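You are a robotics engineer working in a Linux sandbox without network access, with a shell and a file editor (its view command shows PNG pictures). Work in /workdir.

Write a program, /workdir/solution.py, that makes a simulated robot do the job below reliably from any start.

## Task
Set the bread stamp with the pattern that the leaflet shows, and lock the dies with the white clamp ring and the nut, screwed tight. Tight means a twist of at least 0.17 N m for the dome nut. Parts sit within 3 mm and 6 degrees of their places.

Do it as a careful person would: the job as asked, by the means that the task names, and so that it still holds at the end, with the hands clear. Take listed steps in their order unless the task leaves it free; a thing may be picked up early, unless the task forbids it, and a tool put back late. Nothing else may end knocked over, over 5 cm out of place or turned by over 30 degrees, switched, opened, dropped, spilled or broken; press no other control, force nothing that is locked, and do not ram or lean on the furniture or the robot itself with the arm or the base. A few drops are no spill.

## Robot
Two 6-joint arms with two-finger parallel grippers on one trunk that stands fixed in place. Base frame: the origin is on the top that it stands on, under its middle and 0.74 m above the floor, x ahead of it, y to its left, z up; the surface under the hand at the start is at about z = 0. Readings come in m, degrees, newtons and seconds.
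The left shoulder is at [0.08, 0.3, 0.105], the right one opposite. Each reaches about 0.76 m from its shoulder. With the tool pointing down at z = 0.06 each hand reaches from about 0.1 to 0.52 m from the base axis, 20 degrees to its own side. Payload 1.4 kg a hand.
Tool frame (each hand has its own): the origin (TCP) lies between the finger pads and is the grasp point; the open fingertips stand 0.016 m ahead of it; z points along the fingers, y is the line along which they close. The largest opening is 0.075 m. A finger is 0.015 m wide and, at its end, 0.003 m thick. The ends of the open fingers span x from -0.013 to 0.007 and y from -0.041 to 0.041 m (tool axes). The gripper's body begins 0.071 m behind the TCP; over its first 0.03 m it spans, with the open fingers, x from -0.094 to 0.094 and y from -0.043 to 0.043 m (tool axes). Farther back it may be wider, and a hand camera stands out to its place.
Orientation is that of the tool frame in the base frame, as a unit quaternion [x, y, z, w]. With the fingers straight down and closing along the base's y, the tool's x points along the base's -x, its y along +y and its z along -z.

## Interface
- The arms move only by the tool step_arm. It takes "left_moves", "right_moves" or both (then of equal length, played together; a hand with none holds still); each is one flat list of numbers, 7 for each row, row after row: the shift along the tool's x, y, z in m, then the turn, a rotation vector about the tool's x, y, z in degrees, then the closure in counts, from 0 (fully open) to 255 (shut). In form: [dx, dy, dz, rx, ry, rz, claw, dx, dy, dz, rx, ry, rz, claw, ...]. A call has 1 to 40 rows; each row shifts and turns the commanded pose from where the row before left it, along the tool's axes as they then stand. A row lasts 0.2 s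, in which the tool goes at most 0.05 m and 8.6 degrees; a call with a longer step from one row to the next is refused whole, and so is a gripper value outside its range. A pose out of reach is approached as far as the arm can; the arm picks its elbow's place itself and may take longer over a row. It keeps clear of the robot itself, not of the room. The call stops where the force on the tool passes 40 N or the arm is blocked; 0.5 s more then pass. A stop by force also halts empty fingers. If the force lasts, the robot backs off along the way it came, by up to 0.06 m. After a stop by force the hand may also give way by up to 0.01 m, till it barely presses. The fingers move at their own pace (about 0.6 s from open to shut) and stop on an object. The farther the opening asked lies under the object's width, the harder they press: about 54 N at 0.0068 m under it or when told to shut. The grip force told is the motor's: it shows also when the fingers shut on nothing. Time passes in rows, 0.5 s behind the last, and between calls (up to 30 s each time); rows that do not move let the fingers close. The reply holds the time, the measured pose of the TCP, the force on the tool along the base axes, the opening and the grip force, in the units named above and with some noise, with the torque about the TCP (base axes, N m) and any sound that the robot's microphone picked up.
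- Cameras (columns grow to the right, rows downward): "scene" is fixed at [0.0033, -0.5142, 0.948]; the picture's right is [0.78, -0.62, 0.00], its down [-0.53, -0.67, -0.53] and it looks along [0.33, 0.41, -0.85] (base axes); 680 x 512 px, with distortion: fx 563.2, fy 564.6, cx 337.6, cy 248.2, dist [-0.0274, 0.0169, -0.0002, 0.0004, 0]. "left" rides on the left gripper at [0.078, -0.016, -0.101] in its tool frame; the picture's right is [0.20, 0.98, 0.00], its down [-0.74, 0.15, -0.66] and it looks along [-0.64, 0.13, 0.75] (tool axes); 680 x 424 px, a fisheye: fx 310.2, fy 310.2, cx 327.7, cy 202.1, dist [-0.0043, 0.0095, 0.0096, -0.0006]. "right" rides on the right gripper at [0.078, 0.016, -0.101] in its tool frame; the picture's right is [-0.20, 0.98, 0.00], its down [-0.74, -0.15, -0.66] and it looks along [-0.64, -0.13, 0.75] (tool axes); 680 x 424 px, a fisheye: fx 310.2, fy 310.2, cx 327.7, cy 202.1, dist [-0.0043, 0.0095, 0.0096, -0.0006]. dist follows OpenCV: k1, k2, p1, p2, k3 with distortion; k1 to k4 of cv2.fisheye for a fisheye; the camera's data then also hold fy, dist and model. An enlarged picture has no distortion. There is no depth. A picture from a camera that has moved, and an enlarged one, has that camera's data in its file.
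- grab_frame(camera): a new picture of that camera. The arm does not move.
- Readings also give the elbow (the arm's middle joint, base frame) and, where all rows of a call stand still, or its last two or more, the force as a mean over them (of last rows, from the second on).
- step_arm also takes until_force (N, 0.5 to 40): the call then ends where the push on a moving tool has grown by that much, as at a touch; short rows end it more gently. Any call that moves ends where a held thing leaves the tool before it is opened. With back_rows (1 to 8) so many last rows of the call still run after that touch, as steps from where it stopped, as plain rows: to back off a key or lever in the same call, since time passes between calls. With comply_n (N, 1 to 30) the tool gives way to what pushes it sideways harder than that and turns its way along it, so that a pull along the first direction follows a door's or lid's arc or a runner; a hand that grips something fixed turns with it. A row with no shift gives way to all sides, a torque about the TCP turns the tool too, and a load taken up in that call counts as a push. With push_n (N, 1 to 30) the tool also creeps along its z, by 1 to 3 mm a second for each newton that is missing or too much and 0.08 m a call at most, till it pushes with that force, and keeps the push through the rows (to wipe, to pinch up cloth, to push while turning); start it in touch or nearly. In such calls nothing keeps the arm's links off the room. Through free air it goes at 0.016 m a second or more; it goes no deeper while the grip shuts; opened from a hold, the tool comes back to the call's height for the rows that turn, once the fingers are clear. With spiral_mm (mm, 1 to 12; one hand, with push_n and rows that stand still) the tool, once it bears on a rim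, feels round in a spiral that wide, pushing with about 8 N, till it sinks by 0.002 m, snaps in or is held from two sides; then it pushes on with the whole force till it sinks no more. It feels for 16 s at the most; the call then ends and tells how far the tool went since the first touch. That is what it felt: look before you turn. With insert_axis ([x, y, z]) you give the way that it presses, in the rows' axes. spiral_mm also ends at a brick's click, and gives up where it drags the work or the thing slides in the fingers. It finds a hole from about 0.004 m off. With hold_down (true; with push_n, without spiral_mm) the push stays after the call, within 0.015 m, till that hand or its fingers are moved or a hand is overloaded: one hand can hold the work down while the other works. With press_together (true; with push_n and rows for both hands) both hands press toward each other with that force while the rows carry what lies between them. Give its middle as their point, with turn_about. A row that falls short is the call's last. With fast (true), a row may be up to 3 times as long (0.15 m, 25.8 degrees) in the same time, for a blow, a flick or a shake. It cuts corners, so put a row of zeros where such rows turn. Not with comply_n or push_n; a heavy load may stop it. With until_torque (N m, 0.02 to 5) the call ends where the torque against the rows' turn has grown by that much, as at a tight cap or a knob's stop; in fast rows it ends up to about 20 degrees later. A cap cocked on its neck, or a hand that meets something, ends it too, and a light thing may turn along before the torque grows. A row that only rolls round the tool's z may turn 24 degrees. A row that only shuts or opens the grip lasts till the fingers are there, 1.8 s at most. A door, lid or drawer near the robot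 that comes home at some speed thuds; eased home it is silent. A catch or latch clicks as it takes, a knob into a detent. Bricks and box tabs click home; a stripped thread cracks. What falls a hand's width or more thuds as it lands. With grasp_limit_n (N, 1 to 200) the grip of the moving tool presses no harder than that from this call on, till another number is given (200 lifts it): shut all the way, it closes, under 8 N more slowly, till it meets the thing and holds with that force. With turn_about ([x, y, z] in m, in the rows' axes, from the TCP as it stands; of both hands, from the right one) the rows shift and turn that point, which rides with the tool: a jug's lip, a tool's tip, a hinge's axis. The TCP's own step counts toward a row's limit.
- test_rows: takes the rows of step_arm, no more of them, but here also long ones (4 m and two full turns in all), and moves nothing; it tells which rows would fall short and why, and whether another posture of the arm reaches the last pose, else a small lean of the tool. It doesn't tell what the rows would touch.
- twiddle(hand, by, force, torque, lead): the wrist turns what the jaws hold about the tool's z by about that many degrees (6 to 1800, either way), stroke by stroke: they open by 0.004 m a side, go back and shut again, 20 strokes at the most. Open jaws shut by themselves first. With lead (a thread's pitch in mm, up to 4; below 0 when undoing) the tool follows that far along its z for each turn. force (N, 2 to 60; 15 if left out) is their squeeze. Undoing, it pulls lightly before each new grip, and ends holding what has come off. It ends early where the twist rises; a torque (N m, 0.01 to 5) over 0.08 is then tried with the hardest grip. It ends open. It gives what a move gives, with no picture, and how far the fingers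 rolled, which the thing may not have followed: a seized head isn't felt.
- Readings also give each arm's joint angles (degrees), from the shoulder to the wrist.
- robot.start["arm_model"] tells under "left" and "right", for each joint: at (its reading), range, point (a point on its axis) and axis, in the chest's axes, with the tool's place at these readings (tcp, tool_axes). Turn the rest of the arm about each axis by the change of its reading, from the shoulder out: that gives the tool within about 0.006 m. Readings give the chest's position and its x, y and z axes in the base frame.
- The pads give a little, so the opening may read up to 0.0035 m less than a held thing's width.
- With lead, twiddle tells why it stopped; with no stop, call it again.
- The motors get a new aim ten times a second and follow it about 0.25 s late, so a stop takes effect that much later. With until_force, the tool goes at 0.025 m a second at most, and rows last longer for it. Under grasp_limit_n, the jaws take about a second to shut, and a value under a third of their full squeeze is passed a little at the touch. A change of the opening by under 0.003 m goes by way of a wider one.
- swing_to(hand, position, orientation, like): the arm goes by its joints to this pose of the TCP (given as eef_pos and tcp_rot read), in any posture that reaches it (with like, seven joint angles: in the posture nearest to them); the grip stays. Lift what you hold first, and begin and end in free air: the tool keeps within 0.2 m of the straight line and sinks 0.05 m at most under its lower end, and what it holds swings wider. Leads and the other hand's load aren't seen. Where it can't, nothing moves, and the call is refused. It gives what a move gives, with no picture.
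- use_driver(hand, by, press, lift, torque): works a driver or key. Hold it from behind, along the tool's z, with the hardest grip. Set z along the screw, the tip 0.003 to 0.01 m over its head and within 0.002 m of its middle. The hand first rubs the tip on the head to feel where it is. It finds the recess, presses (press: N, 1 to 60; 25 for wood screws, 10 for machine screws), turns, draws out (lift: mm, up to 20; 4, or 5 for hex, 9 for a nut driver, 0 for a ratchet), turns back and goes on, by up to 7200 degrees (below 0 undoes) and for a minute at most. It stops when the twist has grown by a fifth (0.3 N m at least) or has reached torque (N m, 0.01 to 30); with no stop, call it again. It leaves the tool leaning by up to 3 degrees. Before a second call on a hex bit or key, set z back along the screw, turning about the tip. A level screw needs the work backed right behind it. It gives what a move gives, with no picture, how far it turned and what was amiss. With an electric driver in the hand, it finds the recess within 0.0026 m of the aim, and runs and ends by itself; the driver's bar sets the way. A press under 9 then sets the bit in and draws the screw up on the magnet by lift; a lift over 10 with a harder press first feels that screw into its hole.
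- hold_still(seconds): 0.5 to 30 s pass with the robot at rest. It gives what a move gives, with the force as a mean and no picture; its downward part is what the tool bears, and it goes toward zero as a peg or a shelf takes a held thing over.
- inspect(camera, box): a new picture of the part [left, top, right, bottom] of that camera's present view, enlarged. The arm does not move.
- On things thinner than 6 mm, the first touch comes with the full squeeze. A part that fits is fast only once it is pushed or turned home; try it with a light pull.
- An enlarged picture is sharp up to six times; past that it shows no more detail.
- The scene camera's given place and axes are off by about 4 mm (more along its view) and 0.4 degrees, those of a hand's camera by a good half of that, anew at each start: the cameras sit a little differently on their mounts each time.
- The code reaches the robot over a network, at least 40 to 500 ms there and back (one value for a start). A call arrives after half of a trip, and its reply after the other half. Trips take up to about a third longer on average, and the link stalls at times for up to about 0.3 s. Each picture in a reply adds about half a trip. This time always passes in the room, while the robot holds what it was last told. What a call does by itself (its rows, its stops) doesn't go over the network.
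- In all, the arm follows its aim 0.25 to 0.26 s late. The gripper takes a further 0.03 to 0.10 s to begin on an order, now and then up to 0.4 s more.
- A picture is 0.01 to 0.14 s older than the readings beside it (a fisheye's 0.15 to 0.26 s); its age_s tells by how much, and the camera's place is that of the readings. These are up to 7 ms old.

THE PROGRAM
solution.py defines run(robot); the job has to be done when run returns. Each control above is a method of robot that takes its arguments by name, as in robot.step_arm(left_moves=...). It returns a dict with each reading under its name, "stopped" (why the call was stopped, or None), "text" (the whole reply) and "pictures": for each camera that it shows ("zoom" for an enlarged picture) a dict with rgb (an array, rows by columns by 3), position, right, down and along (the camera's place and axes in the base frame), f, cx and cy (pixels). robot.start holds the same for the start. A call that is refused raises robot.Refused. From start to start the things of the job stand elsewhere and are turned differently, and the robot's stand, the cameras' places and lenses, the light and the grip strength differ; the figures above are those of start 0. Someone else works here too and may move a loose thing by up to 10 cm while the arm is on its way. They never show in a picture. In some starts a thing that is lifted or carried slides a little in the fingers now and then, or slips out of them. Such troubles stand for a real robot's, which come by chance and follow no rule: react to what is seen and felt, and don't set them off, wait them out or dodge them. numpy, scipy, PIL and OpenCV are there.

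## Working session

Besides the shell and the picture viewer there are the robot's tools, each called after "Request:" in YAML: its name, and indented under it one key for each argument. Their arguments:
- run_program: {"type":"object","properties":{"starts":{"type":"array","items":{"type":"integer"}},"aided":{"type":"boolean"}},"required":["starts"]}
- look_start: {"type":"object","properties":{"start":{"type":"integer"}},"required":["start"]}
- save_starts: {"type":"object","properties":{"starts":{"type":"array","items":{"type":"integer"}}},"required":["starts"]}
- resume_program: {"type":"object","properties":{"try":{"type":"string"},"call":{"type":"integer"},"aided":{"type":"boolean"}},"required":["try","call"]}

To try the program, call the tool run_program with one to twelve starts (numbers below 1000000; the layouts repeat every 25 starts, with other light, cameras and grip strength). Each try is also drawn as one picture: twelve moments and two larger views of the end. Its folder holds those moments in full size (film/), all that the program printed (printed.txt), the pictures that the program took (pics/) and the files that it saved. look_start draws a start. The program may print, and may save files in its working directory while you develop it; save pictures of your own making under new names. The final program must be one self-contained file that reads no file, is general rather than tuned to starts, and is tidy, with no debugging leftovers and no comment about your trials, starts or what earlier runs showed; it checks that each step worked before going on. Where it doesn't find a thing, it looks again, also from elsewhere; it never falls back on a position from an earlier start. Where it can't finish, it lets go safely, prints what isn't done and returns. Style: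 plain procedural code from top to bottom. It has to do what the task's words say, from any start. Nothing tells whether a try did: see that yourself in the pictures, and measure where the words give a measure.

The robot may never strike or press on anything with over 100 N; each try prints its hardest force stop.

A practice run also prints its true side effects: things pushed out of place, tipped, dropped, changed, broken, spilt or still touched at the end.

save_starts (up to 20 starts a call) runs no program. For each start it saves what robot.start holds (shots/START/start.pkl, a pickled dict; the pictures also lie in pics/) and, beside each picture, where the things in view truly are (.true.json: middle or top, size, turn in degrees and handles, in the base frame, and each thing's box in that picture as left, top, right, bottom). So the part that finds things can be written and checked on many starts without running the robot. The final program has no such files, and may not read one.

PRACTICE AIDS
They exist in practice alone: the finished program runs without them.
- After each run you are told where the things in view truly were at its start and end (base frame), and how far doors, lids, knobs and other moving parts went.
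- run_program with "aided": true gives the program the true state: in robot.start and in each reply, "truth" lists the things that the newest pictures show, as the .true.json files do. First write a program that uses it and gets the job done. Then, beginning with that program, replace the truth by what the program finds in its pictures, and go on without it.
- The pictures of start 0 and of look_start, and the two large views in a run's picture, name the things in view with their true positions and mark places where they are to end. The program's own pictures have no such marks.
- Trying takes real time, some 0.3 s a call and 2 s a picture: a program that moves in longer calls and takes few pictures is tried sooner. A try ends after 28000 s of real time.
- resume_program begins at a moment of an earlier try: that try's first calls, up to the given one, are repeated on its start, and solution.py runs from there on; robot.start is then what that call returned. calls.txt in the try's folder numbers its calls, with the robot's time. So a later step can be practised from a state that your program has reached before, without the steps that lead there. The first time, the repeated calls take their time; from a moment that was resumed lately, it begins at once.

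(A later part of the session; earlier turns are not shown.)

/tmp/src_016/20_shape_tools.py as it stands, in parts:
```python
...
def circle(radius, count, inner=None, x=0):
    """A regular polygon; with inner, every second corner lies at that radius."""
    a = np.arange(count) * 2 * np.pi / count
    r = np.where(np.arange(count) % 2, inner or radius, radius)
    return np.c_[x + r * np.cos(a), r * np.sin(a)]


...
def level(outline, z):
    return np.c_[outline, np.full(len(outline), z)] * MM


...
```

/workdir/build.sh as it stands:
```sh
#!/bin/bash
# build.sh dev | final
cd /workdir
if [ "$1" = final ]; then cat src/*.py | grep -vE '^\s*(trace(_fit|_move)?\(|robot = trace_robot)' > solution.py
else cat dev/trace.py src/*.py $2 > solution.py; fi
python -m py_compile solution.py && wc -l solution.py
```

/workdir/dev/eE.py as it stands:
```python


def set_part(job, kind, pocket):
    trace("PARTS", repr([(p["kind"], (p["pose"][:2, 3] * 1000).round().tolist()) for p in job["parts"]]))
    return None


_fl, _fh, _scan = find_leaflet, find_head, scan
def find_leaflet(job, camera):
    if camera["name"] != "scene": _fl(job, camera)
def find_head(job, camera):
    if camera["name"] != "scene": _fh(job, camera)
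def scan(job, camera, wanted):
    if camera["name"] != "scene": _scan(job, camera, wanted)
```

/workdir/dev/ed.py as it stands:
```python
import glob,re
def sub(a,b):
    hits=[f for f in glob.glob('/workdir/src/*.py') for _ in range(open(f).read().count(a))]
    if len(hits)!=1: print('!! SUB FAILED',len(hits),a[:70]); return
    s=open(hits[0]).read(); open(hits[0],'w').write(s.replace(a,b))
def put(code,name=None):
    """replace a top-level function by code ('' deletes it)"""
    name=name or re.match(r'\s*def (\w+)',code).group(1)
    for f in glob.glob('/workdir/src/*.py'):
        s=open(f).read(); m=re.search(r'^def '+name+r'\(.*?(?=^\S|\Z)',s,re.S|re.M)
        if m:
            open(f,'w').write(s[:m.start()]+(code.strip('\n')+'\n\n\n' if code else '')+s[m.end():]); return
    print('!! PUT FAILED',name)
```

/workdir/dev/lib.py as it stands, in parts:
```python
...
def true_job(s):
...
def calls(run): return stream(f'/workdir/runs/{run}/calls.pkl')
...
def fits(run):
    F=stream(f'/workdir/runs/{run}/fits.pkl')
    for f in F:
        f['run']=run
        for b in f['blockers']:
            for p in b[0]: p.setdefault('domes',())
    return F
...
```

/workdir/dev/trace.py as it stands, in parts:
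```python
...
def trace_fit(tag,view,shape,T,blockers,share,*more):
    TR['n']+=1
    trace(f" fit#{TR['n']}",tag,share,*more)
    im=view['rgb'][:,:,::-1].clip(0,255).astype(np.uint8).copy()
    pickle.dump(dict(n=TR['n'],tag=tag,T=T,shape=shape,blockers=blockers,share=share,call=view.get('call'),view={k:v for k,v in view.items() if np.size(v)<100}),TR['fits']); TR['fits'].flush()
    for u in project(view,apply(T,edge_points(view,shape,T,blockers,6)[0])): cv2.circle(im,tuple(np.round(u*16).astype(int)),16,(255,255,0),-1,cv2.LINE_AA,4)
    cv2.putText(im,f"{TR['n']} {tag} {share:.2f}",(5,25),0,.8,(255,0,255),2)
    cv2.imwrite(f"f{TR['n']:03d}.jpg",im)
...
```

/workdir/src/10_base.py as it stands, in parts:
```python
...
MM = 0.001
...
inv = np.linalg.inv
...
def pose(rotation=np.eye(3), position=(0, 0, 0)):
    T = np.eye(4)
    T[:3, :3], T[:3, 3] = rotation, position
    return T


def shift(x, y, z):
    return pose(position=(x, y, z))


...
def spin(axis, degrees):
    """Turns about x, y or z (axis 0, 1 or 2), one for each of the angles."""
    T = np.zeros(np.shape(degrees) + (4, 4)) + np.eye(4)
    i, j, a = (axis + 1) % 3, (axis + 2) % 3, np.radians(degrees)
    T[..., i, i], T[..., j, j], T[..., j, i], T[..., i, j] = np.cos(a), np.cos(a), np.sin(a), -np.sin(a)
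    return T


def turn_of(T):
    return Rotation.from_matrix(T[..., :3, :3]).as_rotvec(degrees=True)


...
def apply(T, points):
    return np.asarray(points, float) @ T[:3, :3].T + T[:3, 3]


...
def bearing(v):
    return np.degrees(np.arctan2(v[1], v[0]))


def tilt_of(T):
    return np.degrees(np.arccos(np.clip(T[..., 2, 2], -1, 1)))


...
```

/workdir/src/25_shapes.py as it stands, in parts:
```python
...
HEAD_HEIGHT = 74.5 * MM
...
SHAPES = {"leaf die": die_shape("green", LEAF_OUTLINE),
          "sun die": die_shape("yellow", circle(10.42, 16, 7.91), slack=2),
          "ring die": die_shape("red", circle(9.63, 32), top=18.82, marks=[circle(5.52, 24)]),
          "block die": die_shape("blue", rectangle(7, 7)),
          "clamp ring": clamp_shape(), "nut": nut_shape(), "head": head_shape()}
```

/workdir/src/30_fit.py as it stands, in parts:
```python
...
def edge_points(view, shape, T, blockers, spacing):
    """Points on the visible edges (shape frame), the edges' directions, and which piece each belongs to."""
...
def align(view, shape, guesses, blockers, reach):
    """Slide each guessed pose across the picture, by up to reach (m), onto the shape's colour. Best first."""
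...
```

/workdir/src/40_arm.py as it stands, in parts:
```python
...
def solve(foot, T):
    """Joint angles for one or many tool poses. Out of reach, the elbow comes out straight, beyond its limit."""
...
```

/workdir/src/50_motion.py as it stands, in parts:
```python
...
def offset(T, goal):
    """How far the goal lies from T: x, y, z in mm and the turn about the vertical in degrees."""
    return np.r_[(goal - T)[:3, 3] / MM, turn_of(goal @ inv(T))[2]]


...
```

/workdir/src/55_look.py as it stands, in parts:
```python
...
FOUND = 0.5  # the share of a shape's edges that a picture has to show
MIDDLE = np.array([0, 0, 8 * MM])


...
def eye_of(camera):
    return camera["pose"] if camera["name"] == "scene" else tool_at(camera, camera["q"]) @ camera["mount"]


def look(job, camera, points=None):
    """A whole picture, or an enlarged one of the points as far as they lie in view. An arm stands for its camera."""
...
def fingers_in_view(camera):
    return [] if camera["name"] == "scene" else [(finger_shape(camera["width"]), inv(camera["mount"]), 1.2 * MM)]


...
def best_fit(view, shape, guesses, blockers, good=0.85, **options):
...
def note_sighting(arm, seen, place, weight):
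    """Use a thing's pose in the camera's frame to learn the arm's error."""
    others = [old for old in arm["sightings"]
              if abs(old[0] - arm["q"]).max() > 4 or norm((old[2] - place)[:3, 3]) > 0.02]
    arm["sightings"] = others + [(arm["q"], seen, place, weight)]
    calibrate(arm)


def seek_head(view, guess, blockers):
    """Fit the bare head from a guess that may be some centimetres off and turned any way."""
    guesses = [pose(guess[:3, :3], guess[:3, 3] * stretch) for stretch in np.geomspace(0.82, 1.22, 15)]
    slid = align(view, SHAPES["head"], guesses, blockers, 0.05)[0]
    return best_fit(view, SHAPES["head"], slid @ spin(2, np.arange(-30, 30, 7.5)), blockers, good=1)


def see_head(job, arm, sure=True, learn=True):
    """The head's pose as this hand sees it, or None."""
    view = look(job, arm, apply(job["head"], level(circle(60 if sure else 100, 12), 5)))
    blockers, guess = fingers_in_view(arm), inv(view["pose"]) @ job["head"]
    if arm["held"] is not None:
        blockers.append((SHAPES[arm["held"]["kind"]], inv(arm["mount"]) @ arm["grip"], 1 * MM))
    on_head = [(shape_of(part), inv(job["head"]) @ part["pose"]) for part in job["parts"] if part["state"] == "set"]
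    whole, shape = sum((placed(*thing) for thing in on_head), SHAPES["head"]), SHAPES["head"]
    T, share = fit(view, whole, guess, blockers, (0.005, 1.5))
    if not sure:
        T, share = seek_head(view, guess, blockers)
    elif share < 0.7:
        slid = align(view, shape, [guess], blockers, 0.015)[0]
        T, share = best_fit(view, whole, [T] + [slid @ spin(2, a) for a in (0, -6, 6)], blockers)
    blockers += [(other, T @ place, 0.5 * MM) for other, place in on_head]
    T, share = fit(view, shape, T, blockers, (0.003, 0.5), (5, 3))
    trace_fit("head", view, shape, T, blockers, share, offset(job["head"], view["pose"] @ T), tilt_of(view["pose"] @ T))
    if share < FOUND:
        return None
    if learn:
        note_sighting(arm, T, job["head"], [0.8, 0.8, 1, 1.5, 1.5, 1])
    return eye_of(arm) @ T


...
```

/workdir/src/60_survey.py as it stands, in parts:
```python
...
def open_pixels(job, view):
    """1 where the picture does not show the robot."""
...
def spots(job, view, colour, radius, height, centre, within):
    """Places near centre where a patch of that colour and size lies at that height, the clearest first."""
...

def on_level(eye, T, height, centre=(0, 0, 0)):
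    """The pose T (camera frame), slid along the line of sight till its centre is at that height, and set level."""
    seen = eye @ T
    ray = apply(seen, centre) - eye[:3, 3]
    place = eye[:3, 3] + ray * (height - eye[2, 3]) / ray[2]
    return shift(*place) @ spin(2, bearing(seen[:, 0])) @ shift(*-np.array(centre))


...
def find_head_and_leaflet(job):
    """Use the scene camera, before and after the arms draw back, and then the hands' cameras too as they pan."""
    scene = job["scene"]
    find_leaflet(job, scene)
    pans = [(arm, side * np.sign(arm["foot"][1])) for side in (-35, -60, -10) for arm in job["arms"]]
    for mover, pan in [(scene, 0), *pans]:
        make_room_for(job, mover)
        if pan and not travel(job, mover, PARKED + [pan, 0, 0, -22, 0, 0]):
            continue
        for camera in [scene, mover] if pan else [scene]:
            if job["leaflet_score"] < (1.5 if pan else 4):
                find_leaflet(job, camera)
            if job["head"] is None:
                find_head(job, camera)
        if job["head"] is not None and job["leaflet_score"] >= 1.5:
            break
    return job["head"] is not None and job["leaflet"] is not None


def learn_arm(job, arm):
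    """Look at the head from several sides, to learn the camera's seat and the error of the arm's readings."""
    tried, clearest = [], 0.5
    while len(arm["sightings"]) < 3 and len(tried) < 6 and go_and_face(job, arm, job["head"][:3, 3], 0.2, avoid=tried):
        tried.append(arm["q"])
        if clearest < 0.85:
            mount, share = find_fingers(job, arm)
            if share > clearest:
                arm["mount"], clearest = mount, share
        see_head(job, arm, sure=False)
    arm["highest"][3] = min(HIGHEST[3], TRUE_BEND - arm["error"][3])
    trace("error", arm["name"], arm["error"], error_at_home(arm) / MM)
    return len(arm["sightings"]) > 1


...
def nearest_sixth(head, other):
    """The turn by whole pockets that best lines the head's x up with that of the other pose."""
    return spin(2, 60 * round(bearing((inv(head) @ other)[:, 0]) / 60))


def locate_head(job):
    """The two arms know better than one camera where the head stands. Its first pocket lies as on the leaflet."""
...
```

```bash
cd /workdir && cat src/70_plan.py src/80_work.py
```

```text
# ---------------------------------------------------------------- choosing a hand and a grasp

PADS = shift(0, 0, 11 * MM)  # where the pads grip, in the tool's frame
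GRIPS = {  # height of the fingertips (mm), outline between the pads (mm), bearings of the tool
    "leaf die": (10.6, LEAF_OUTLINE, np.arange(0, 360, 15)),
    "sun die": (10.6, circle(10.42, 8), np.arange(22.5, 360, 45)),
    "ring die": (10.6, circle(9.63, 32), np.arange(0, 360, 22.5)),
    "clamp ring": (3.5, circle(20, 16), np.arange(11.25, 360, 22.5)),
    "nut": (5.5, circle(12, 20), np.arange(9, 360, 18))}
WEDGE_PINCHES = [  # middle (mm), bearing of the tool, width (mm)
    (-4.4, 0, 90, 38), (-5, 3.5, 105, 40), (-5, -3.5, 75, 40), (-6.2, 7.6, 120, 42), (-6.2, -7.6, 60, 42),
    (-1.2, -5.9, 30, 40), (-1.2, 5.9, 150, 40)]


def grasp_from_above(tip, bearings, lean, sway=0):
    """Tool poses on a part's z axis, with the fingers' lowest corner at tip (mm).

    The tool leans about the line of closing, and that line slopes by sway.
    """
    height = tip + 5 * np.cos(np.radians(lean)) + 6 * abs(np.sin(np.radians(lean))) + 0.22 * abs(sway)
    return shift(0, 0, height * MM) @ spin(2, bearings) @ spin(0, sway) @ spin(1, 180 + lean) @ inv(PADS)


def grasps_for(kind):
    """The grasps with which the part can be set: tool poses in its frame, and its width between the pads."""
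    tip, outline, bearings = GRIPS[kind]
    widths = np.ptp(spin(2, bearings)[:, :2, 1] @ outline.T, axis=1).round()
    styles = [(tip, lean, 0) for lean in range(-45, 46, 5)]
    styles += [(8.5 if kind == "nut" else tip, lean, sway)
               for lean in (-45, -50, -54, -58) for sway in range(-20, 21, 10)]
    poses = [grasp_from_above(tip, bearings, lean, sway) for tip, lean, sway in styles]
    return np.concatenate(poses), np.tile(widths * MM, len(styles))


def makeshift_grasps(kind):
    """Grasps from all sides for a part that has fallen over, and by the very fingertips for one that lies far off.

    Returns the tool's poses, the widths between the pads, and the costs of a poor hold.
    """
    tip, outline, bearings = GRIPS[kind]
    widths = np.ptp(spin(2, bearings)[:, :2, 1] @ outline.T, axis=1).round()
    if kind in PERIOD:
        found, pinches = [], [((0, 0, hull_of(kind)[:, 2].max() / 2 / MM), bearings, widths)]
    else:
        found = [(grasp_from_above(tip, bearings, lean), widths) for lean in range(-90, 46, 5)]
        pinches = [((x, y, 4.2), [turned, turned + 180], [width] * 2) for x, y, turned, width in WEDGE_PINCHES]
    found += [(shift(*np.array(centre) * MM) @ spin(2, bearings) @ spin(1, lean) @ inv(PADS), widths)
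              for centre, bearings, widths in pinches for lean in range(0, 360, 4)]
    square, widths = (np.concatenate(column) for column in zip(*found))
    sets = [(square @ PADS @ spin(0, sway) @ inv(PADS) @ shift(0, 0, -short * MM), widths * MM, cost)
            for sway, short, cost in ((0, 0, 0), (0, 2.5, 15), (-12, 2.5, 25), (12, 2.5, 25))]
    usual, widths = grasps_for(kind)
    flat = tilt_of(usual) < 136
    for short, cost in ((3, 20), (5.5, 40)):
        drawn_back = usual[flat]
        drawn_back[:, :2, 3] -= short * MM * unit(drawn_back[:, :2, 2])
        sets.append((drawn_back, widths[flat], cost))
    grasps, widths, costs = zip(*sets)
    return np.concatenate(grasps), np.concatenate(widths), np.repeat(costs, [len(some) for some in grasps])


def awkwardness(job, arm, tools, q):
    """Costs of leaning, of joints near their ends, of a poor view, and of poses like those that have failed."""
    lean, slant = 180 - tilt_of(tools), 180 - tilt_of(tools @ arm["mount"])
    cost = (lean / 25) ** 2 + 7 * abs(tools[:, 2, 1]) + 3 * ramp(slant, 50, 85) ** 2
    cost += 1.5 * ramp(joint_room(arm, q), 5, 0) ** 2 + 3 * ramp(q[:, 2], 62, 27) ** 2 + (q[:, 5] / 150) ** 2
    sight = np.linspace((tools @ PADS)[:, :3, 3], (tools @ arm["mount"])[:, :3, 3] + [0, 0, 0.02], 8, axis=1)
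    cost += 4 * ramp(gap_to([(STAND, job["head"])], sight[:, 2:], 0.0), 0.025, 0.005)
    for T in arm["failed"]:
        alike = (tools[:, :3, :3] * T[:3, :3]).sum((1, 2))
        cost += 2 * ramp(norm((tools - T)[:, :3, 3], axis=1), 0.04, 0.02) * ramp(alike, 2, 3)
    return cost


def grasp_costs(job, arm, part, tools, widths, least_gap=0.0):
    """How awkward each tool pose is for the arm; infinite where it is out of reach or touches something."""
    q, costs = joints_for(arm, tools), np.full(len(tools), np.inf)
    usable = joint_room(arm, q) > -1e-3
    for width in np.unique(widths):
        these = usable & (widths == width)
        if these.any():
            usable[these] = clearance(job, arm, q[these], width, ignore=part) > least_gap
    if usable.any():
        costs[usable] = awkwardness(job, arm, tools[usable], q[usable])
    return costs


def lenient_costs(job, arm, part, tools, width):
    """Like grasp_costs, but a pose counts as reached if the tool gets within a few degrees of it."""
    reached = tool_at(arm, posture(arm, tools))
    miss = norm(turn_of(reached @ inv(tools)), axis=1) / 4 + norm((reached - tools)[:, :3, 3], axis=1) / (3 * MM)
    return np.where(miss < 1, 2 * miss + grasp_costs(job, arm, part, reached, width, -2 * MM), np.inf)


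def free_spots(job, part):
    """Places on the table with room all round, the handiest first: some for both arms, one near each."""
    grid = np.array([[x, y, 0.01] for x in np.arange(0.12, 0.53, 0.02) for y in np.arange(-0.44, 0.45, 0.02)])
    table = ConvexHull(job["table"]).equations
    grid = grid[(grid[:, :2] @ table[:, :2].T + table[:, 2]).max(1) < 0]
    room = gap_to(surroundings(job, part), grid[:, None], 0.0, enough=0.09)
    ranges = np.array([norm((grid - arm["foot"])[:, :2], axis=1) for arm in job["arms"]])
    leaflet = gap_to([(LEAFLET_AND_WALL, job["leaflet"]), (MAST, np.eye(4))], grid[:, None], 0.0, enough=0.13)
    merit, strain, spots = np.where(room > 0.04, 2 * room + leaflet, -np.inf), abs(ranges - 0.3), []
    for cost in (strain.max(0), strain.max(0), strain.max(0), *strain):
        best = np.argmax(merit - cost)
        if np.isfinite(merit[best]):
            spots.append(grid[best, :2])
            merit[norm(grid - grid[best], axis=1) < 0.07] = -np.inf
    return spots


def table_poses(job, part):
    return [T for spot in free_spots(job, part) for T in shift(*spot, 0) @ spin(2, np.arange(0, 360, 30))]


def with_other_parked(job, arm):
    return dict(job, arms=[other if other is arm else dict(other, q=PARKED) for other in job["arms"]])


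def costs_for_both(job, part, tools, widths, least_gap=0.0):
    """The left arm's costs for these tool poses, followed by the right arm's."""
    return np.concatenate([grasp_costs(with_other_parked(job, arm), arm, part, tools, widths, least_gap)
                           for arm in job["arms"]])


def plan_transfer(job, part, seats):
    """The first move of the cheapest chain that takes the part to one of the seats, if need be by way of the table.

    Returns its cost in all, the arm, the grasp with its width, whether it is direct, and else the stop on the table.
    """
    grasps, widths = grasps_for(part["kind"])
    poor_hold = np.tile(0.75 * ramp(widths - widths.min(), 0, 3 * MM), 2)

    def costs_at(poses, opening):
        return np.array([costs_for_both(job, part, T @ grasps, widths + opening) + poor_hold for T in poses])

    taking, seating = costs_at([part["pose"]], 10 * MM)[0], 2 * costs_at(job["head"] @ seats, 5 * MM).min(0)
    if np.isinf(taking.min()) or tilt_of(part["pose"]) > 60:
        return plan_righting(job, part)
    stops, onward = [None], seating[None]
    if (taking + seating).min() > 4:
        stops += table_poses(job, part)
        at_stops = costs_at(stops[1:], 10 * MM)
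        for _ in range(4):
            onward = np.r_[[seating], at_stops + 4 + (at_stops + onward.min(0)).min(1, keepdims=True)]
    stop, hand, grasp = np.unravel_index(np.argmin(taking + onward), (len(stops), 2, len(grasps)))
    return dict(cost=(taking + onward).min(), part=part, arm=job["arms"][hand], grasp=grasps[grasp],
                width=widths[grasp], direct=stop == 0, stop=stops[stop])


def plan_righting(job, part):
    """A move that takes a fallen part so that it can be set down as nearly upright as may be."""
    grasps, widths, poor_hold = makeshift_grasps(part["kind"])
    tilt_left = 180 - tilt_of(grasps) - np.where(grasps[:, 2, 0] < 0, 52, 41)
    costs = np.tile(poor_hold + tilt_left.clip(30) / 2, 2)
    for short, least_gap in ((0, -1.2 * MM), (0.025, 0)):
        tools = part["pose"] @ grasps @ shift(0, 0, -short)
        costs += costs_for_both(job, part, tools, widths + 10 * MM, least_gap) / 2
    hand, grasp = divmod(np.argmin(costs), len(grasps))
    return dict(cost=costs.min() + 20, part=part, arm=job["arms"][hand], grasp=grasps[grasp], width=widths[grasp],
                direct=False, stop=None)


def plan_landing(job, arm, wanted):
    """Where to set the held part on the table: as wanted, or else as nearly upright as the hand allows. Or None."""
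    part, tool = arm["held"], inv(arm["grip"])
    level_poses = np.array([wanted] * (wanted is not None) + table_poses(job, part))
    axis = unit(np.cross(UP, tool[:3, 2]))
    for tilt in range(0, 180, 2):
        poses, steeper = (level_poses @ on_table(part["kind"], turn(*angle * axis)) for angle in (tilt, tilt - 3))
        costs = lenient_costs(job, arm, part, steeper @ tool, arm["width"] + 12 * MM)
        costs[0] -= 100 * (wanted is not None)
        if np.isfinite(costs.min()):
            return poses[np.argmin(costs)]
    return None


def plan_stroke(job, nut):
    """The arm and the tool poses (nut's frame) for the longest clockwise stroke round the stud, or None."""
    bearings, best, choice = np.arange(360, 0, -STROKE_STEP), 0, None
    for arm in job["arms"]:
        for lean in range(-35, 36, 5):
            tools = grasp_from_above(GRIPS["nut"][0], bearings, lean)
            costs = sum(grasp_costs(with_other_parked(job, arm), arm, nut, job["head"] @ shift(0, 0, z) @ tools,
                                    NUT_OPENING) for z in (NUT_STARTED, NUT_HOME))
            for first in range(len(tools)):
                length = np.argmin(np.r_[np.isfinite(np.roll(costs, -first))[:25], False])
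                merit = (length - 2) / (1 + (lean / 30) ** 2) - np.roll(costs, -first)[:length].sum() / 50
                if merit > best:
                    best, choice = merit, (arm, np.roll(tools, -first, 0)[:length])
    return choice


CLAMP_HOME, NUT_STARTED, NUT_HOME = 8.53 * MM, 24.7 * MM, 18.5 * MM  # heights in the head's frame
NUT_OPENING = 34 * MM
STROKE_STEP = 7.5


def seats_for(kind, pocket):
    """Where the part is let go, in the head's frame; a round one may be turned any way."""
    if pocket is not None:
        return spin(2, [60 * pocket]) @ shift(MOTIF_RADIUS, 0, 0)
    return shift(0, 0, NUT_STARTED if kind == "nut" else 16.5 * MM) @ spin(2, np.arange(0, 360, 15))


# ---------------------------------------------------------------- taking a part and setting it down

def held_pose(arm):
    return tool_at(arm, arm["q"]) @ arm["grip"]


def short_of(arm, part, grasp, distance):
    """The posture that far short of the grasp: over it, or back along the fingers if the part has fallen over."""
    if tilt_of(part["pose"]) > 30:
        return posture(arm, part["pose"] @ grasp @ shift(0, 0, -distance))
    return raised(arm, posture(arm, part["pose"] @ grasp), distance)


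def approach(job, plan):
    """Bring the open fingers round the part. False if they do not get there, or it lies otherwise than planned."""
    part, arm, grasp, planned = plan["part"], plan["arm"], plan["grasp"], plan["part"]["pose"]
    make_room_for(job, arm)
    close, clear = (short_of(arm, part, grasp, distance) for distance in (2 * MM, 0.04))
    roomy = [extra for extra in (22 * MM, 16 * MM) if clearance(job, arm, close, plan["width"] + extra, part) > 2 * MM]
    set_fingers(job, arm, plan["width"] + max(roomy, default=10 * MM))
    if not travel(job, arm, clear):
        arm["failed"].append(planned @ grasp)
        return False
    for reach, distances in ((0.03, (25 * MM, 7 * MM)), (0.008, ())):
        seen, change = see_part(job, arm, part, reach), inv(planned) @ part["pose"]
        if not (seen and norm(change[:3, 3]) < 0.02 and norm(turn_of(change)) < 12
                and np.isfinite(lenient_costs(job, arm, part, (part["pose"] @ grasp)[None], arm["width"]))):
            trace("replan")
            glide(job, arm, clear)
            if not seen:
                arm["failed"].append(planned @ grasp)
                find_again(job, part)
            return False
        for distance in distances:
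            glide(job, arm, short_of(arm, part, grasp, distance))
    settle(job, arm, PADS, tool_at(arm, short_of(arm, part, grasp, 6 * MM)) @ PADS, 1.2 * MM)
    if tilt_of(part["pose"]) > 30:
        glide(job, arm, short_of(arm, part, grasp, 0))
    else:
        set_fingers(job, arm, plan["width"] + 8 * MM)
        lift(job, arm, ((part["pose"] @ grasp - tool_at(arm, arm["q"])) @ PADS)[2, 3])
    trace("  at grasp", offset(tool_at(arm, arm["q"]) @ PADS, part["pose"] @ grasp @ PADS), arm["force"])
    return True


def pick(job, plan):
    """Take the part with the planned grasp and lift it. False if it did not come along."""
    if not approach(job, plan):
        return False
    part, arm, tool = plan["part"], plan["arm"], tool_at(plan["arm"], plan["arm"]["q"])
    set_fingers(job, arm, 0, grasp_limit_n=200)
    trace("closed", arm["width"] / MM, plan["width"] / MM)
    arm.update(held=part, grip=inv(tool) @ part["pose"])
    part["state"] = "held"
    lift(job, arm, 0.03)
    if see_held(job, arm):
        return True
    arm["failed"].append(tool)
    job["fallen"].add(part["kind"])
    if not is_empty(arm):
        lift(job, arm, -0.029)
    leave(job, arm)
    return False


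def let_go(job, arm, opening):
    arm["held"].update(pose=held_pose(arm), state="loose")
    arm["held"] = None
    set_fingers(job, arm, arm["width"] + opening)
    lift(job, arm, 0.04)


def leave(job, arm):
    """Let go of the part, if the fingers still have it, and find out how it lies."""
    part, gone = arm["held"], is_empty(arm)
    let_go(job, arm, 12 * MM)
    if gone or not see_part(job, arm, part, 0.025):
        find_again(job, part)


def put_down(job, arm, wanted):
    """Set the held part on the table, in the wanted pose if the arm gets there, or else as best it can."""
    kind = arm["held"]["kind"]
    for _ in range(4):
        goal, before = None if is_empty(arm) else plan_landing(job, arm, wanted), arm["grip"]
        if goal is None:
            break
        arrived = travel(job, arm, raised(arm, posture(arm, goal @ inv(before)), 0.03))
        trace("landing", goal[:3, 3] / MM, tilt_of(goal), arrived)
        see_held(job, arm)
        if not arrived:
            wanted = None
            arm["failed"].append(goal @ inv(before))
        elif tilt_of(inv(before) @ arm["grip"]) < 8:
            break
    if not is_empty(arm):
        glide(job, arm, raised(arm, arm["q"], -lowest(kind, held_pose(arm)) - 1.5 * MM), 0.005, until_force=20)
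    if tilt_of(held_pose(arm)) > 10:
        job["fallen"].add(kind)
    trace("  released", tilt_of(held_pose(arm)), lowest(kind, held_pose(arm)) / MM, arm["force"])
    leave(job, arm)


def lower_onto(job, arm, head, seat):
    """Lower the held part to its seat. If it does not get there, raise it again and return False."""
    height = (inv(head @ seat) @ held_pose(arm))[2, 3]
    glide(job, arm, raised(arm, arm["q"], -height - 1.5 * MM), 0.004)
    seen = see_head(job, arm, learn=False)
    left = inv((head if seen is None else seen) @ seat) @ held_pose(arm)
    trace("  down", left[:3, 3] / MM, turn_of(left), arm["force"], "tool", (arm["grip"] @ inv(left))[:3, :3] @ left[:3, 3] / MM)
    if left[2, 3] < (2.5 if arm["held"]["kind"] in PERIOD else 1.8) * MM:
        return True
    lift(job, arm, height - (inv(head @ seat) @ held_pose(arm))[2, 3])
    return False


def insert(job, arm, seats):
    """Line the held part up just over a seat and lower it. If that fails, it ends held clear of the head."""
    entry, hover = (STUD_TOP - 1 * MM, STUD_TOP + 4 * MM) if arm["held"]["kind"] in PERIOD else (6 * MM, 12.5 * MM)
    head, asides = job["head"], [(0, 0), (0, 0), *circle(1, 4) * MM]
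    for attempt in range(20):
        costs = lenient_costs(job, arm, arm["held"], job["head"] @ seats @ inv(arm["grip"]), arm["width"] + 6 * MM)
        if np.isinf(costs.min()) or not asides:
            break
        q = posture(arm, head @ shift(*asides[0], entry - seats[0, 2, 3]) @ seats @ inv(arm["grip"]))
        best = np.argmin(costs + abs(q - arm["q"]).max(1) * (0.3 if attempt else 0.003))
        over = raised(arm, q[best], hover - entry)
        goal = tool_at(arm, over) @ arm["grip"]
        off, lean = offset(held_pose(arm), goal), tilt_of(inv(goal) @ held_pose(arm))
        trace("  off", off, lean)
        if not attempt or norm(off[:2]) > 8 or max(lean, abs(off[3])) > 10:
            if not travel(job, arm, raised(arm, q[best], 0.042 - entry)):
                break
        elif abs(off[2]) > 8 or lean > 2.5:
            glide(job, arm, raised(arm, over, 1.5 * MM))
        elif settle(job, arm, arm["grip"], goal, 0.55 * MM) and norm(off[:2]) < 3:
            if lower_onto(job, arm, head, seats[best]):
                return True
            asides.pop(0)
        head = see_head(job, arm) if see_held(job, arm) else None
        if head is None:
            break
    arm["failed"].append(tool_at(arm, arm["q"]))
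    job["fallen"].add(arm["held"]["kind"])
    lift(job, arm, 0.02)
    return False


def is_seated(job, arm, part, seat):
    """Check a part that was let go over its seat, if need be from two sides. If it is not in, it counts as loose."""
    kind = part["kind"]
    rest = shift(0, 0, CLAMP_HOME) if kind == "clamp ring" else seat
    part.update(pose=job["head"] @ rest, state="set")
    for second_look in (False, True):
        if second_look:
            go_and_face(job, arm, part["pose"][:3, 3], 0.17, avoid=[arm["q"]])
        head, seen = see_on_head(job, arm, part)
        if seen is not None:
            off, sight = offset(rest, seen)[:3], unit((inv(head) @ eye_of(arm) - seen)[:3, 3])
            if norm(np.cross(off, sight)) < 1.8 and off[2] < 2.2 and tilt_of(seen) < (6 if kind == "nut" else 3.5):
                if kind in PERIOD:
                    part["pose"] = job["head"] @ shift(0, 0, rest[2, 3]) @ spin(2, bearing(seen[:, 0]))
                return True
    part["state"] = "loose"
    if seen is None:
        find_again(job, part)
    else:
        part["pose"] = job["head"] @ seen
    return False


def set_part(job, kind, pocket):
    """Bring a part of that kind to its seat on the head. Returns the part, or None."""
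    seats, dead_ends = seats_for(kind, pocket), 0
    for _ in range(30):
        loose = loose_parts(job, kind)
        if not loose:
            if not find_another(job, kind):
                return None
            continue
        in_the_way = [part for part in loose if part["pose"][2, 3] > 0.05]
        plan = min((plan_transfer(job, part, seats) for part in in_the_way or loose), key=lambda plan: plan["cost"])
        part, arm = plan["part"], plan["arm"]
        trace("PLAN", kind, pocket, arm["name"], plan["cost"], "lean", 180 - tilt_of(plan["grasp"]), part["pose"][:3, 3] / MM, tilt_of(part["pose"]), "" if plan["direct"] else "relay")
        if np.isinf(plan["cost"]):
            dead_ends += 1
            if dead_ends > 4:
                return None
            find_again(job, part)
        elif pick(job, plan):
            lowered = plan["direct"] and insert(job, arm, seats)
            if lowered or is_empty(arm) and norm((held_pose(arm) - job["head"] @ seats[0])[:2, 3]) < 0.01:
                let_go(job, arm, 7 * MM)
                if is_seated(job, arm, part, seats[0]):
                    return part
            else:
                put_down(job, arm, plan["stop"])
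    return None


# ---------------------------------------------------------------- screwing the nut down

PITCH = 1 * MM
TWIST = 0.3  # N m beyond the wrist's friction; well over the 0.17 N m that count as tight


def stroke_postures(arm, head, height, tools):
    sinking = np.array([shift(0, 0, height - PITCH * STROKE_STEP / 360 * k) for k in range(len(tools))])
    return posture(arm, head @ sinking @ tools)


def tighten(job, arm, path, friction):
    """Turn on in small steps. True once the nut has twice borne the twist at rest."""
    borne = 0
    for q in along(path, 4.5):
        drive(job, arm, [q, q, q, q])
        trace("  twist", arm["moment"][2] * 100, arm["width"] / MM, (arm["q"] - arm["aim"])[5])
        borne += arm["moment"][2] > friction + TWIST
        if borne == 2:
            drive(job, arm, [arm["q"]])
            return True
    return False


def surround_nut(job, arm, nut, tools):
    """Look at the nut and centre the open fingers on it. Returns the postures of a stroke, or None."""
    head, seen = see_on_head(job, arm, nut)
    if seen is None or norm(seen[:2, 3]) > 3 * MM:
        return None
    height = np.clip(seen[2, 3], NUT_HOME, STUD_TOP)
    nut["pose"] = job["head"] @ shift(0, 0, height)
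    path = stroke_postures(arm, head, height, tools)
    glide(job, arm, path[0])
    settle(job, arm, PADS, tool_at(arm, path[0]) @ PADS, 1.6 * MM)
    return path


def screw_down(job, nut):
    """Turn the nut stroke by stroke till it bears on the clamp ring, then tighten it. False if that fails."""
    choice = plan_stroke(job, nut)
    if choice is None:
        return False
    arm, tools = choice
    trace("STROKE", arm["name"], len(tools), 180 - tilt_of(tools[0]))
    make_room_for(job, arm)
    set_fingers(job, arm, NUT_OPENING)
    if not travel(job, arm, raised(arm, posture(arm, job["head"] @ shift(0, 0, NUT_STARTED) @ tools[0]), 0.03)):
        return False
    surround_nut(job, arm, nut, tools)
    drag, stalls, tight, turned = [], 0, False, 0
    while not tight and stalls < 4 and turned < 10 * 360:
        path = surround_nut(job, arm, nut, tools)
        if path is None:
            break
        at_home = stalls and nut["pose"][2, 3] < HEAD_HEIGHT + NUT_HOME + (1 + stalls / 2) * MM
        set_fingers(job, arm, 0, grasp_limit_n=200 if at_home else 20)
        if arm["width"] < 18 * MM:
            set_fingers(job, arm, arm["width"] + 6 * MM)
            break
        if at_home:
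            tight = tighten(job, arm, path, np.clip(np.median(drag or [0.1]), 0.03, 0.25))
        else:
            stalls = 0 if drive(job, arm, path[1:], until_torque=0.13) else stalls + 1
            drag += [arm["moment"][2]] * (not stalls)
        done = np.argmin(abs(path - arm["q"]).max(1))
        turned += max(done * STROKE_STEP, 60)
        trace("  stroke", turned, (nut["pose"][2, 3] - HEAD_HEIGHT) / MM, stalls, arm["width"] / MM, arm["force"], arm["moment"] * 100)
        set_fingers(job, arm, NUT_OPENING)
        if not tight:
            drive(job, arm, paced(arm, [arm["aim"], *path[done::-1]], 0.03))
            set_aim(job, arm, path[0])
    lift(job, arm, 0.04)
    return tight
```

```bash
cd /workdir/dev && grep -n '"table"' ../src/*.py; cat > e.py <<'EOF'
from ed import *
sub('''    table = ConvexHull(job["table"]).equations''','''    table = ConvexHull(job["table"] + [job["head"][:2, 3], job["leaflet"][:2, 3]]).equations''')
put('''def on_level(eye, T, height, centre=(0, 0, 0)):
    """The pose T (camera frame) set level with its centre at that height; it may slide a little along the sight."""
    seen = eye @ T
    ray = apply(seen, centre) - eye[:3, 3]
    place = eye[:3, 3] + ray * np.clip((height - eye[2, 3]) / ray[2], 0.96, 1.04)
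    return shift(*place[:2], height) @ spin(2, bearing(seen[:, 0])) @ shift(*-np.array(centre))
''')
put('''def find_head(job, camera):
    """The bare head's pose in the camera's frame, or None."""
    places = spots(job, look(job, camera), "brown", 0.05, HEAD_HEIGHT + 0.004, np.array([0.3, 0]), 0.5)
    shape, blockers = SHAPES["head"], fingers_in_view(camera)
    for place in places if job["head"] is None else [job["head"][:3, 3], *places]:
        view = look(job, camera, place + level(circle(100, 12), 0))
        masked, guess = dict(view, open=open_pixels(job, view)), inv(view["pose"]) @ shift(*place[:2], HEAD_HEIGHT)
        guesses = [pose(guess[:3, :3], guess[:3, 3] * stretch) for stretch in np.geomspace(0.82, 1.22, 15)]
        slid = align(masked, shape, guesses, blockers, 0.05)[0]
        T, share = best_fit(masked, shape, slid @ spin(2, np.arange(-30, 30, 7.5)), blockers, good=1)
        visible, whole = (len(edge_points(picture, shape, T, (), 6)[0]) for picture in (masked, view))
        trace_fit("find head", masked, shape, T, (), share, (view["pose"] @ T)[:3, 3] / MM, turn_of(view["pose"] @ T), visible, whole)
        if share > 0.6 and visible > 0.5 * whole and tilt_of(view["pose"] @ T) < 15:
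            return T
    return None
''')
put('','seek_head')
sub('''            if job["head"] is None:
                find_head(job, camera)
''','''            seen = find_head(job, camera) if job["head"] is None else None
            if seen is not None:
                job.update(head=on_level(eye_of(camera), seen, HEAD_HEIGHT), head_found_by=camera)
''')
sub('''        see_head(job, arm, sure=False)
''','''        seen = find_head(job, arm)
        if seen is not None:
            note_sighting(arm, seen @ nearest_sixth(eye_of(arm) @ seen, job["head"]), job["head"], HEAD_TRUST)
''')
sub('''def see_head(job, arm, sure=True, learn=True):''','''def see_head(job, arm, learn=True):''')
sub('''circle(60 if sure else 100, 12)''','''circle(60, 12)''')
sub('''    if not sure:
        T, share = seek_head(view, guess, blockers)
    elif share < 0.7:''','''    if share < 0.7:''')
sub('''job["head"], [0.8, 0.8, 1, 1.5, 1.5, 1])''','''job["head"], HEAD_TRUST)''')
sub('''MIDDLE = np.array([0, 0, 8 * MM])
''','''HEAD_TRUST = [0.8, 0.8, 1, 1.5, 1.5, 1]  # the weights of a sighting of the head, per mm and per degree
MIDDLE = np.array([0, 0, 8 * MM])
''')
sub('''    for arm in job["arms"]:
        arm["sightings"] = [(q, seen @''','''    for arm in job["arms"]:
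        arm["error"] = np.zeros(9)
        arm["sightings"] = [(q, seen @''')
EOF
python e.py; cat ../src/30_fit.py; head -30 ../runs/022_start250/out.txt | cut -c1-170
```

```text
../src/60_survey.py:323:                job["table"].append(seen[:2, 3])
../src/70_plan.py:98:    table = ConvexHull(job["table"]).equations
# ---------------------------------------------------------------- fitting a shape to a picture

HUES = {"red": (-15, 13), "brown": (17, 33), "yellow": (36, 66), "brass": (33, 62), "green": (78, 140),
        "blue": (195, 240)}


def make_view(picture, grey):
    """A picture with its colour cast taken out, and the camera's pose as reported."""
    raw = cv2.GaussianBlur(picture["rgb"].astype(np.float32), (0, 0), 0.7)
    burnt = ramp(raw.min(2, keepdims=True), 200, 250)
    rgb = (raw / (grey + burnt * (1 - grey))).astype(np.float32)
    axes = np.array([picture["right"], picture["down"], picture["along"]]).T
    return dict(picture, rgb=rgb, hsv=cv2.cvtColor(cv2.GaussianBlur(rgb, (0, 0), 0.7) / 255, cv2.COLOR_RGB2HSV),
                pose=pose(Rotation.from_matrix(axes).as_matrix(), picture["position"]))


def project(view, points):
    """Pixels of points that are given in the camera's frame."""
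    x, y, z = np.moveaxis(np.asarray(points, float), -1, 0)
    k = view.get("dist", (0, 0, 0, 0))
    if view.get("model") == "fisheye":
        r = np.hypot(x, y) + 1e-12
        a = np.minimum(np.arctan2(r, z), 1.5)
        scale = a * (1 + k[0] * a ** 2 + k[1] * a ** 4 + k[2] * a ** 6 + k[3] * a ** 8) / r
    else:
        z = np.maximum(z, 1e-3)
        r2 = np.minimum((x * x + y * y) / (z * z), 3)
        scale = (1 + k[0] * r2 + k[1] * r2 * r2) / z
    return np.stack([view["cx"] + view["f"] * x * scale, view["cy"] + view.get("fy", view["f"]) * y * scale], -1)


def in_picture(view, pixels, border=3):
    return ((pixels >= border) & (pixels < np.array(view["rgb"].shape[1::-1]) - border - 1)).all(-1)


def sample(image, pixels):
    pixels = np.clip(pixels, -1e4, 1e4).astype(np.float32)
    return cv2.remap(image, pixels[..., 0], pixels[..., 1], cv2.INTER_LINEAR, borderMode=cv2.BORDER_REPLICATE)


def likeness(view, colour):
    """How much each pixel looks like that colour, from 0 to 1."""
    if colour not in view:
        hue, saturation, value = np.moveaxis(view["hsv"], -1, 0)
        if colour in HUES:
            low, high = HUES[colour]
            like = ramp(abs(wrap(hue - (low + high) / 2)) - (high - low) / 2, 3, -1)
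            like = like * ramp(saturation, 0.12, 0.24) * ramp(value, 0.04, 0.1)
        else:
            like = ramp(saturation, 0.36, 0.22)
            if colour == "white":
                like = like * ramp(value, 0.2, 0.95)
        view[colour] = like.astype(np.float32)
    return view[colour]


def hidden(points, shape, T, grow=0.0):
    """Which points (camera frame) lie behind the shape that stands at T."""
    back = inv(T)
    local = apply(back, points)
    rays, lengths = unit(back[:3, 3] - local), norm(points, axis=1, keepdims=True)
    result = np.zeros(len(points), bool)
    for body in (body for part in shape for body in part["solids"]):
        normals, offsets = body["planes"][:, :3], body["planes"][:, 3] - grow
        slope = rays @ normals.T + 1e-12
        cut = -(local @ normals.T + offsets) / slope
        result |= np.where(slope > 0, cut, lengths).min(1) > np.where(slope < 0, cut, 0).max(1).clip(0.2 * MM)
    for dome in (inv(dome) for part in shape for dome in part["domes"]):
        starts, ways = apply(dome, local), unit(rays @ dome[:3, :3].T)
        result |= norm(starts - (starts * ways).sum(1, keepdims=True).clip(None, 0) * ways, axis=1) < 0.98
    return result


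def dome_outline(dome, eye):
    return apply(dome @ turn_onto(UP, unit(apply(inv(dome), eye))), level(circle(1 / MM, 32), 0))


def silhouette(view, shape, T, scale=1.0):
    mask = np.zeros([int(n * scale) for n in view["rgb"].shape[:2]], np.uint8)
    bodies = [[body["low"], body["high"]] for part in shape for body in part["solids"]]
    for ends in bodies + [[dome_outline(dome, inv(T)[:3, 3])] * 2 for part in shape for dome in part["domes"]]:
        pixels = (project(view, apply(T, ends)) + 0.5) * scale - 0.5
        low, high = np.round(np.clip(pixels, -4000, 4000) * 8).astype(np.int32)
        for face in [low, high, *np.stack([low, high, np.roll(high, 1, 0), np.roll(low, 1, 0)], 1)]:
            cv2.fillPoly(mask, [face], 1, shift=3)
    return mask


def edge_points(view, shape, T, blockers, spacing):
    """Points on the visible edges (shape frame), the edges' directions, and which piece each belongs to."""
    eye = inv(T)[:3, 3]
    segments, owner = [], []
    for index, part in enumerate(shape):
        found = [part["edges"], *(loop(dome_outline(dome, eye)) for dome in part["domes"])]
        for body in part["solids"]:
            low, high = body["low"], body["high"]
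            facing = (np.cross(np.roll(low, -1, 0) - low, high - low) * (eye - low)).sum(1) > 0
            found.append(np.stack([low, high], 1)[facing != np.roll(facing, 1)])
        segments.append(np.concatenate(found))
        owner.append(np.full(len(segments[-1]), index))
    segments, owner = np.concatenate(segments), np.concatenate(owner)
    ends = project(view, apply(T, segments))
    run = np.r_[0, np.cumsum(norm(ends[:, 1] - ends[:, 0], axis=1).clip(1e-3, 2000))]
    index, share = np.divmod(np.interp(np.arange(spacing / 2, run[-1], spacing), run, np.arange(len(run))), 1)
    index = index.astype(int)
    along = segments[index, 1] - segments[index, 0]
    points = segments[index, 0] + along * share[:, None]
    seen = apply(T, points)
    keep = in_picture(view, project(view, seen)) & ~hidden(seen, shape, T)
    if "open" in view and len(seen):
        keep &= sample(view["open"], project(view, seen)[None])[0] > 0.5
    for other, place, grow in blockers:
        keep &= ~hidden(seen, other, place, grow)
    return points[keep], unit(along[keep]), owner[index][keep]


def edge_matches(view, shape, T, points, along, owner, reach):
    """Across each edge point: the normal, and the offsets and weights of the picture's four likeliest edges."""
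    pixels = project(view, apply(T, points))
    tangent = unit(project(view, apply(T, points + along * 1e-4)) - pixels)
    normal = np.c_[tangent[:, 1], -tangent[:, 0]]
    steps = np.arange(-reach - 4, reach + 5.0)
    line = pixels[:, None] + normal[:, None] * steps[:, None]
    profile = sum(sample(view["rgb"], line + k * tangent[:, None]) for k in (-1.5, 0, 1.5)) / 3
    change = norm(profile[:, 2:] - profile[:, :-2], axis=2) / (profile[:, 1:-1].mean(2) + 60)
    before, middle, after = change[:, 2:-4], change[:, 3:-3], change[:, 4:-2]
    weight = np.sqrt(ramp(middle, 0.025, 0.2)) * (middle >= before) * (middle > after)
    for index, part in enumerate(shape):
        mine = owner == index
        if part["colour"] in HUES and mine.any():
            like = sample(likeness(view, part["colour"]), line[mine])
            maybe = np.maximum(like, ramp(profile[mine].max(2), 215, 250)).clip(0.3 if part["domes"] else 0.1)
            covered = sample(silhouette(view, [part], T), line[mine][:, [reach + 1, reach + 7]]) > 0
            for side, cut in enumerate((slice(1, -7), slice(7, -1))):
                weight[mine] *= np.where(covered[:, side, None], maybe[:, cut], 1 - 0.6 * like[:, cut])
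    weight *= in_picture(view, line[:, 4:-4])
    offset = steps[4:-4] + 0.5 * (before - after) / np.minimum(before - 2 * middle + after, -1e-6)
    best = np.argsort(-weight, axis=1)[:, :4]
    return normal, np.take_along_axis(offset, best, 1), np.take_along_axis(weight, best, 1)


def fit(view, shape, T, blockers=(), spread=(0.01, 3.0), reaches=(24, 12, 5, 3)):
    """Refine the pose T (camera frame) on the picture's edges.

    spread tells how far T may be off (m, degrees). Returns the pose and the share of its edges that were found.
    """
    first, random, share = T, np.random.default_rng(0), 0.0
    scale = np.repeat([spread[0], np.radians(spread[1])], 3)
    for reach in reaches:
        points, along, owner = edge_points(view, shape, T, blockers, 9 if reach > 6 else 4)
        if len(points) < 20:
            return T, 0.0
        normal, offset, weight = edge_matches(view, shape, T, points, along, owner, reach)
        seen = apply(T, points)
        pull = view["f"] / seen[:, 2:] * np.c_[normal, -(normal * seen[:, :2]).sum(1) / seen[:, 2]]
        J = np.c_[pull, np.cross(seen - T[:3, 3], pull)] * scale
        prior = np.r_[first[:3, 3] - T[:3, 3], np.radians(turn_of(first @ inv(T)))] / scale
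        x = np.zeros((40 if reach > 6 else 1, 6))
        scatter = np.linalg.cholesky(inv(J.T @ J / len(J) / (0.25 * reach) ** 2 + np.eye(6)))
        x[1:] = random.normal(size=(len(x) - 1, 6)) @ scatter.T
        for width in np.geomspace(0.3 * reach + 0.6, 0.06 * reach + 0.9, 8):
            miss = offset - (x @ J.T)[:, :, None]
            trust = weight / (1 + (miss / width) ** 2) ** 2
            pick = trust.argmax(2)[:, :, None]
            trust, miss = (np.take_along_axis(a, pick, 2)[:, :, 0] for a in (trust, miss))
            stiff = 8 * width ** 2
            system = (trust[:, None] * J.T) @ J + stiff * np.eye(6)
            x += np.linalg.solve(system, ((trust * miss) @ J + stiff * (prior - x))[:, :, None])[:, :, 0]
        best = np.argmax(trust.sum(1) - 0.5 * ((x - prior) ** 2).sum(1))
        step, share = x[best] * scale, np.mean(ramp(trust[best], 0, 0.25))
        T = pose(turn(*np.degrees(step[3:]))[:3, :3] @ T[:3, :3], T[:3, 3] + step[:3])
    return T, share


def align(view, shape, guesses, blockers, reach):
    """Slide each guessed pose across the picture, by up to reach (m), onto the shape's colour. Best first."""
    scale = 0.25
    free = np.ones_like(silhouette(view, [], None, scale), np.float32)
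    for other, place, _ in blockers:
        free[silhouette(view, other, place, scale) > 0] = 0
    like = cv2.resize(likeness(view, shape[0]["colour"]), free.shape[::-1], interpolation=cv2.INTER_AREA)
    pad = int(np.clip(reach * view["f"] * scale / max(guesses[0][2, 3], 0.05), 2, 120))
    like, free = np.pad(like * free, pad), np.pad(free, pad)
    results = []
    for T in guesses:
        inside = silhouette(view, shape, T, scale).astype(np.float32)
        band = cv2.dilate(inside, np.ones((3, 3)), iterations=2 + int(0.06 * np.sqrt(inside.sum()))) - inside
        means = [(cv2.matchTemplate(like, m, cv2.TM_CCORR) + rest * 0.15 * m.sum())
                 / (cv2.matchTemplate(free, m, cv2.TM_CCORR) + 0.15 * m.sum() + 1)
                 for m, rest in ((inside, 0), (band, 0.5))]
        _, score, _, at = cv2.minMaxLoc(means[0] - means[1])
        moved = T[:3, 3] + np.r_[np.array(at) - pad, 0] * T[2, 3] / (view["f"] * scale)
        results.append((score, pose(T[:3, :3], unit(moved) * norm(T[:3, 3]))))
    return [T for _, T in sorted(results, key=lambda result: -result[0])]


[7 8s]  fit#1 leaflet 2.35 [ 777.7 -160.6    8.7] [  0.9   0.5 -96.5]
[8 8s]  fit#2 page 4.24 [ 745.8 -139.3   26.2] [ -0.1  -2.9 -92.5]
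[8 8s] printed ['leaf die', None, 'ring die', 'leaf die', 'sun die', 'ring die', 'leaf die', 'sun die', 'ring die']
[10 8s]  fit#3 find head 0.42 [414.6 -93.1 107.2] [ -0.5  -2.  -30.7] 700 700
[11 8s]  fit#4 find head 0.21 [710.7  -6.3  40.8] [ 0.3 -0.6  0. ] 470 470
[17 18s]  fit#5 find head 0.87 [ 443.1 -107.7   86.9] [  3.2   0.1 -30.5] 624 624
[22 26s]  fit#6 fingers 0.89 [ 2.   2.4 -2.4]
[23 26s]  fit#7 head 0.87 [-21.5 -25.5   7.   -0.1] 2.64
[26 32s]  fit#8 head 0.86 [-0.1 -0.8  0.6  0.2] 0.13
[29 38s]  fit#9 head 0.89 [ 1.5 -0.1 -2.   0.4] 0.14
[29 38s] error left [ 0.1  0.4  0.2  1.9  0.2 -0.2 29.9 20.8 -0.1] [21.3 20.5 -1.5]
[34 47s]  fit#10 fingers 0.86 [-1.7  0.8  2.1]
[35 47s]  fit#11 head 0.91 [-21.7 -12.1   3.3  -0.4] 3.3
[38 54s]  fit#12 head 0.92 [-1.2  2.1 -2.4  0. ] 0.49
[41 59s]  fit#13 head 0.92 [-0.9  0.7 -0.8  0.4] 0.52
[41 59s] error right [-0.2  0.5  0.2  1.6  0.8 -0.9 27.1 22.1  1.5] [19.7 17.7 -0.5]
[41 59s] located -30 [ 61.4 146.5] [  85.2   -0.     0.3    1.6   -0.9   -3.    12.6 -594.9   -2.9] [ 78.4  -0.1   0.1   1.8  -0.5 -10.6 565.2 -57.9  -2.7]
[46 70s]  fit#14 page -0.0 [ 879.5 -220.     9.3] [ -1.1  -0.4 -92.7]
[50 81s] set_aim refused
[51 81s]  fit#15 page -0.0 [871.3 -13.4 -15.3] [ -0.3  -1.9 -92.3]
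[56 93s]  fit#16 page -0.0 [ 874.8 -117.5   -9.9] [ -0.6  -0.8 -92.5]
[60 104s] set_aim refused
[61 104s]  fit#17 page -0.0 [885.8 -13.2  -1.1] [  0.4  -0.2 -93.1]
[63 112s] END nothing is set: the leaflet could not be read
```

```bash
cd /workdir/dev && cat > h1.py <<'EOF'
from lib import *
import re
def trace(*a): print('   ',*a)
for d in sorted(glob.glob('/workdir/runs/022_*'))+['/workdir/runs/021_start234']:
    run=os.path.basename(d); s=int(d.split('start')[1]); F=fits(run); C={c[0]:c for c in calls(run)}
    job=true_job(s%25); true=job['head']; job['scene']=dict(pose=np.eye(4)); job['head_found_by']=None
    n=0
    for f in F:
        if f['tag'].startswith('scan'): break
        if f['tag'] not in('head','fingers'): continue
        name=C[f['call']][2]['camera']; arm=job['arms'][name=='right']; v=f['view']
        if f['tag']=='fingers':
            if f['share']>.5: arm['mount']=inv(f['T'])
            continue
        if f['share']<.5: continue
        cam=pose(Rotation.from_matrix(np.array([v['right'],v['down'],v['along']]).T).as_matrix(),v['position'])
        q=solve(arm['foot'],cam@inv(arm['told_mounts'][0]))
        arm['sightings'].append((q,f['T'],None,HEAD_TRUST))
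    if not all(a['sightings'] for a in job['arms']): print(s,'none'); continue
    for off in ((0,0,0),(.06,-.04,14)):
        job['head']=shift(*off[:2],0)@true@spin(2,off[2]); t=time.time(); locate_head(job)
        print(s,offset(true,job['head']),round(time.time()-t,1))
EOF
python h1.py 2>&1 | cut -c1-200
```

```text
250 [ 2.1 -0.8  0.   0. ] 6.3
250 [ 3.2 -1.   0.  -0. ] 7.8
251 [1.2 0.  0.  0. ] 5.4
251 [ 2.4 -0.3  0.   0. ] 6.7
252 [0.4 0.8 0.  0. ] 6.1
252 [ 1.5  0.6  0.  -0. ] 7.4
253 [ 0.3 -1.7  0.   0. ] 5.2
253 [ 1.4 -2.1  0.  -0. ] 6.8
255 [0.5 0.9 0.  0. ] 5.9
255 [1.5 0.6 0.  0. ] 7.4
256 [ 1.9 -1.1  0.   0. ] 7.4
256 [ 3.  -1.2  0.  -0. ] 7.4
257 none
260 [ 1.7 -0.   0.   0. ] 5.9
260 [ 2.5 -0.4  0.  -1. ] 7.3
263 [0.7 0.8 0.  0. ] 6.6
263 [2.1 0.7 0.  0. ] 8.4
265 [3.2 0.8 0.  0. ] 6.2
265 [ 3.6  0.2  0.  -1. ] 7.1
267 [ 1.6 -0.5  0.   0. ] 5.3
267 [ 2.4 -1.2  0.  -1. ] 8.7
273 [ 0.4 -0.3  0.   0. ] 7.0
273 [ 1.6 -0.6  0.  -0. ] 7.5
234 [0.3 0.5 0.  0. ] 5.3
234 [1.6 0.4 0.  1. ] 7.7
```

```bash
cd /workdir && ./build.sh dev dev/eE.py
```

```text
1923 solution.py
```

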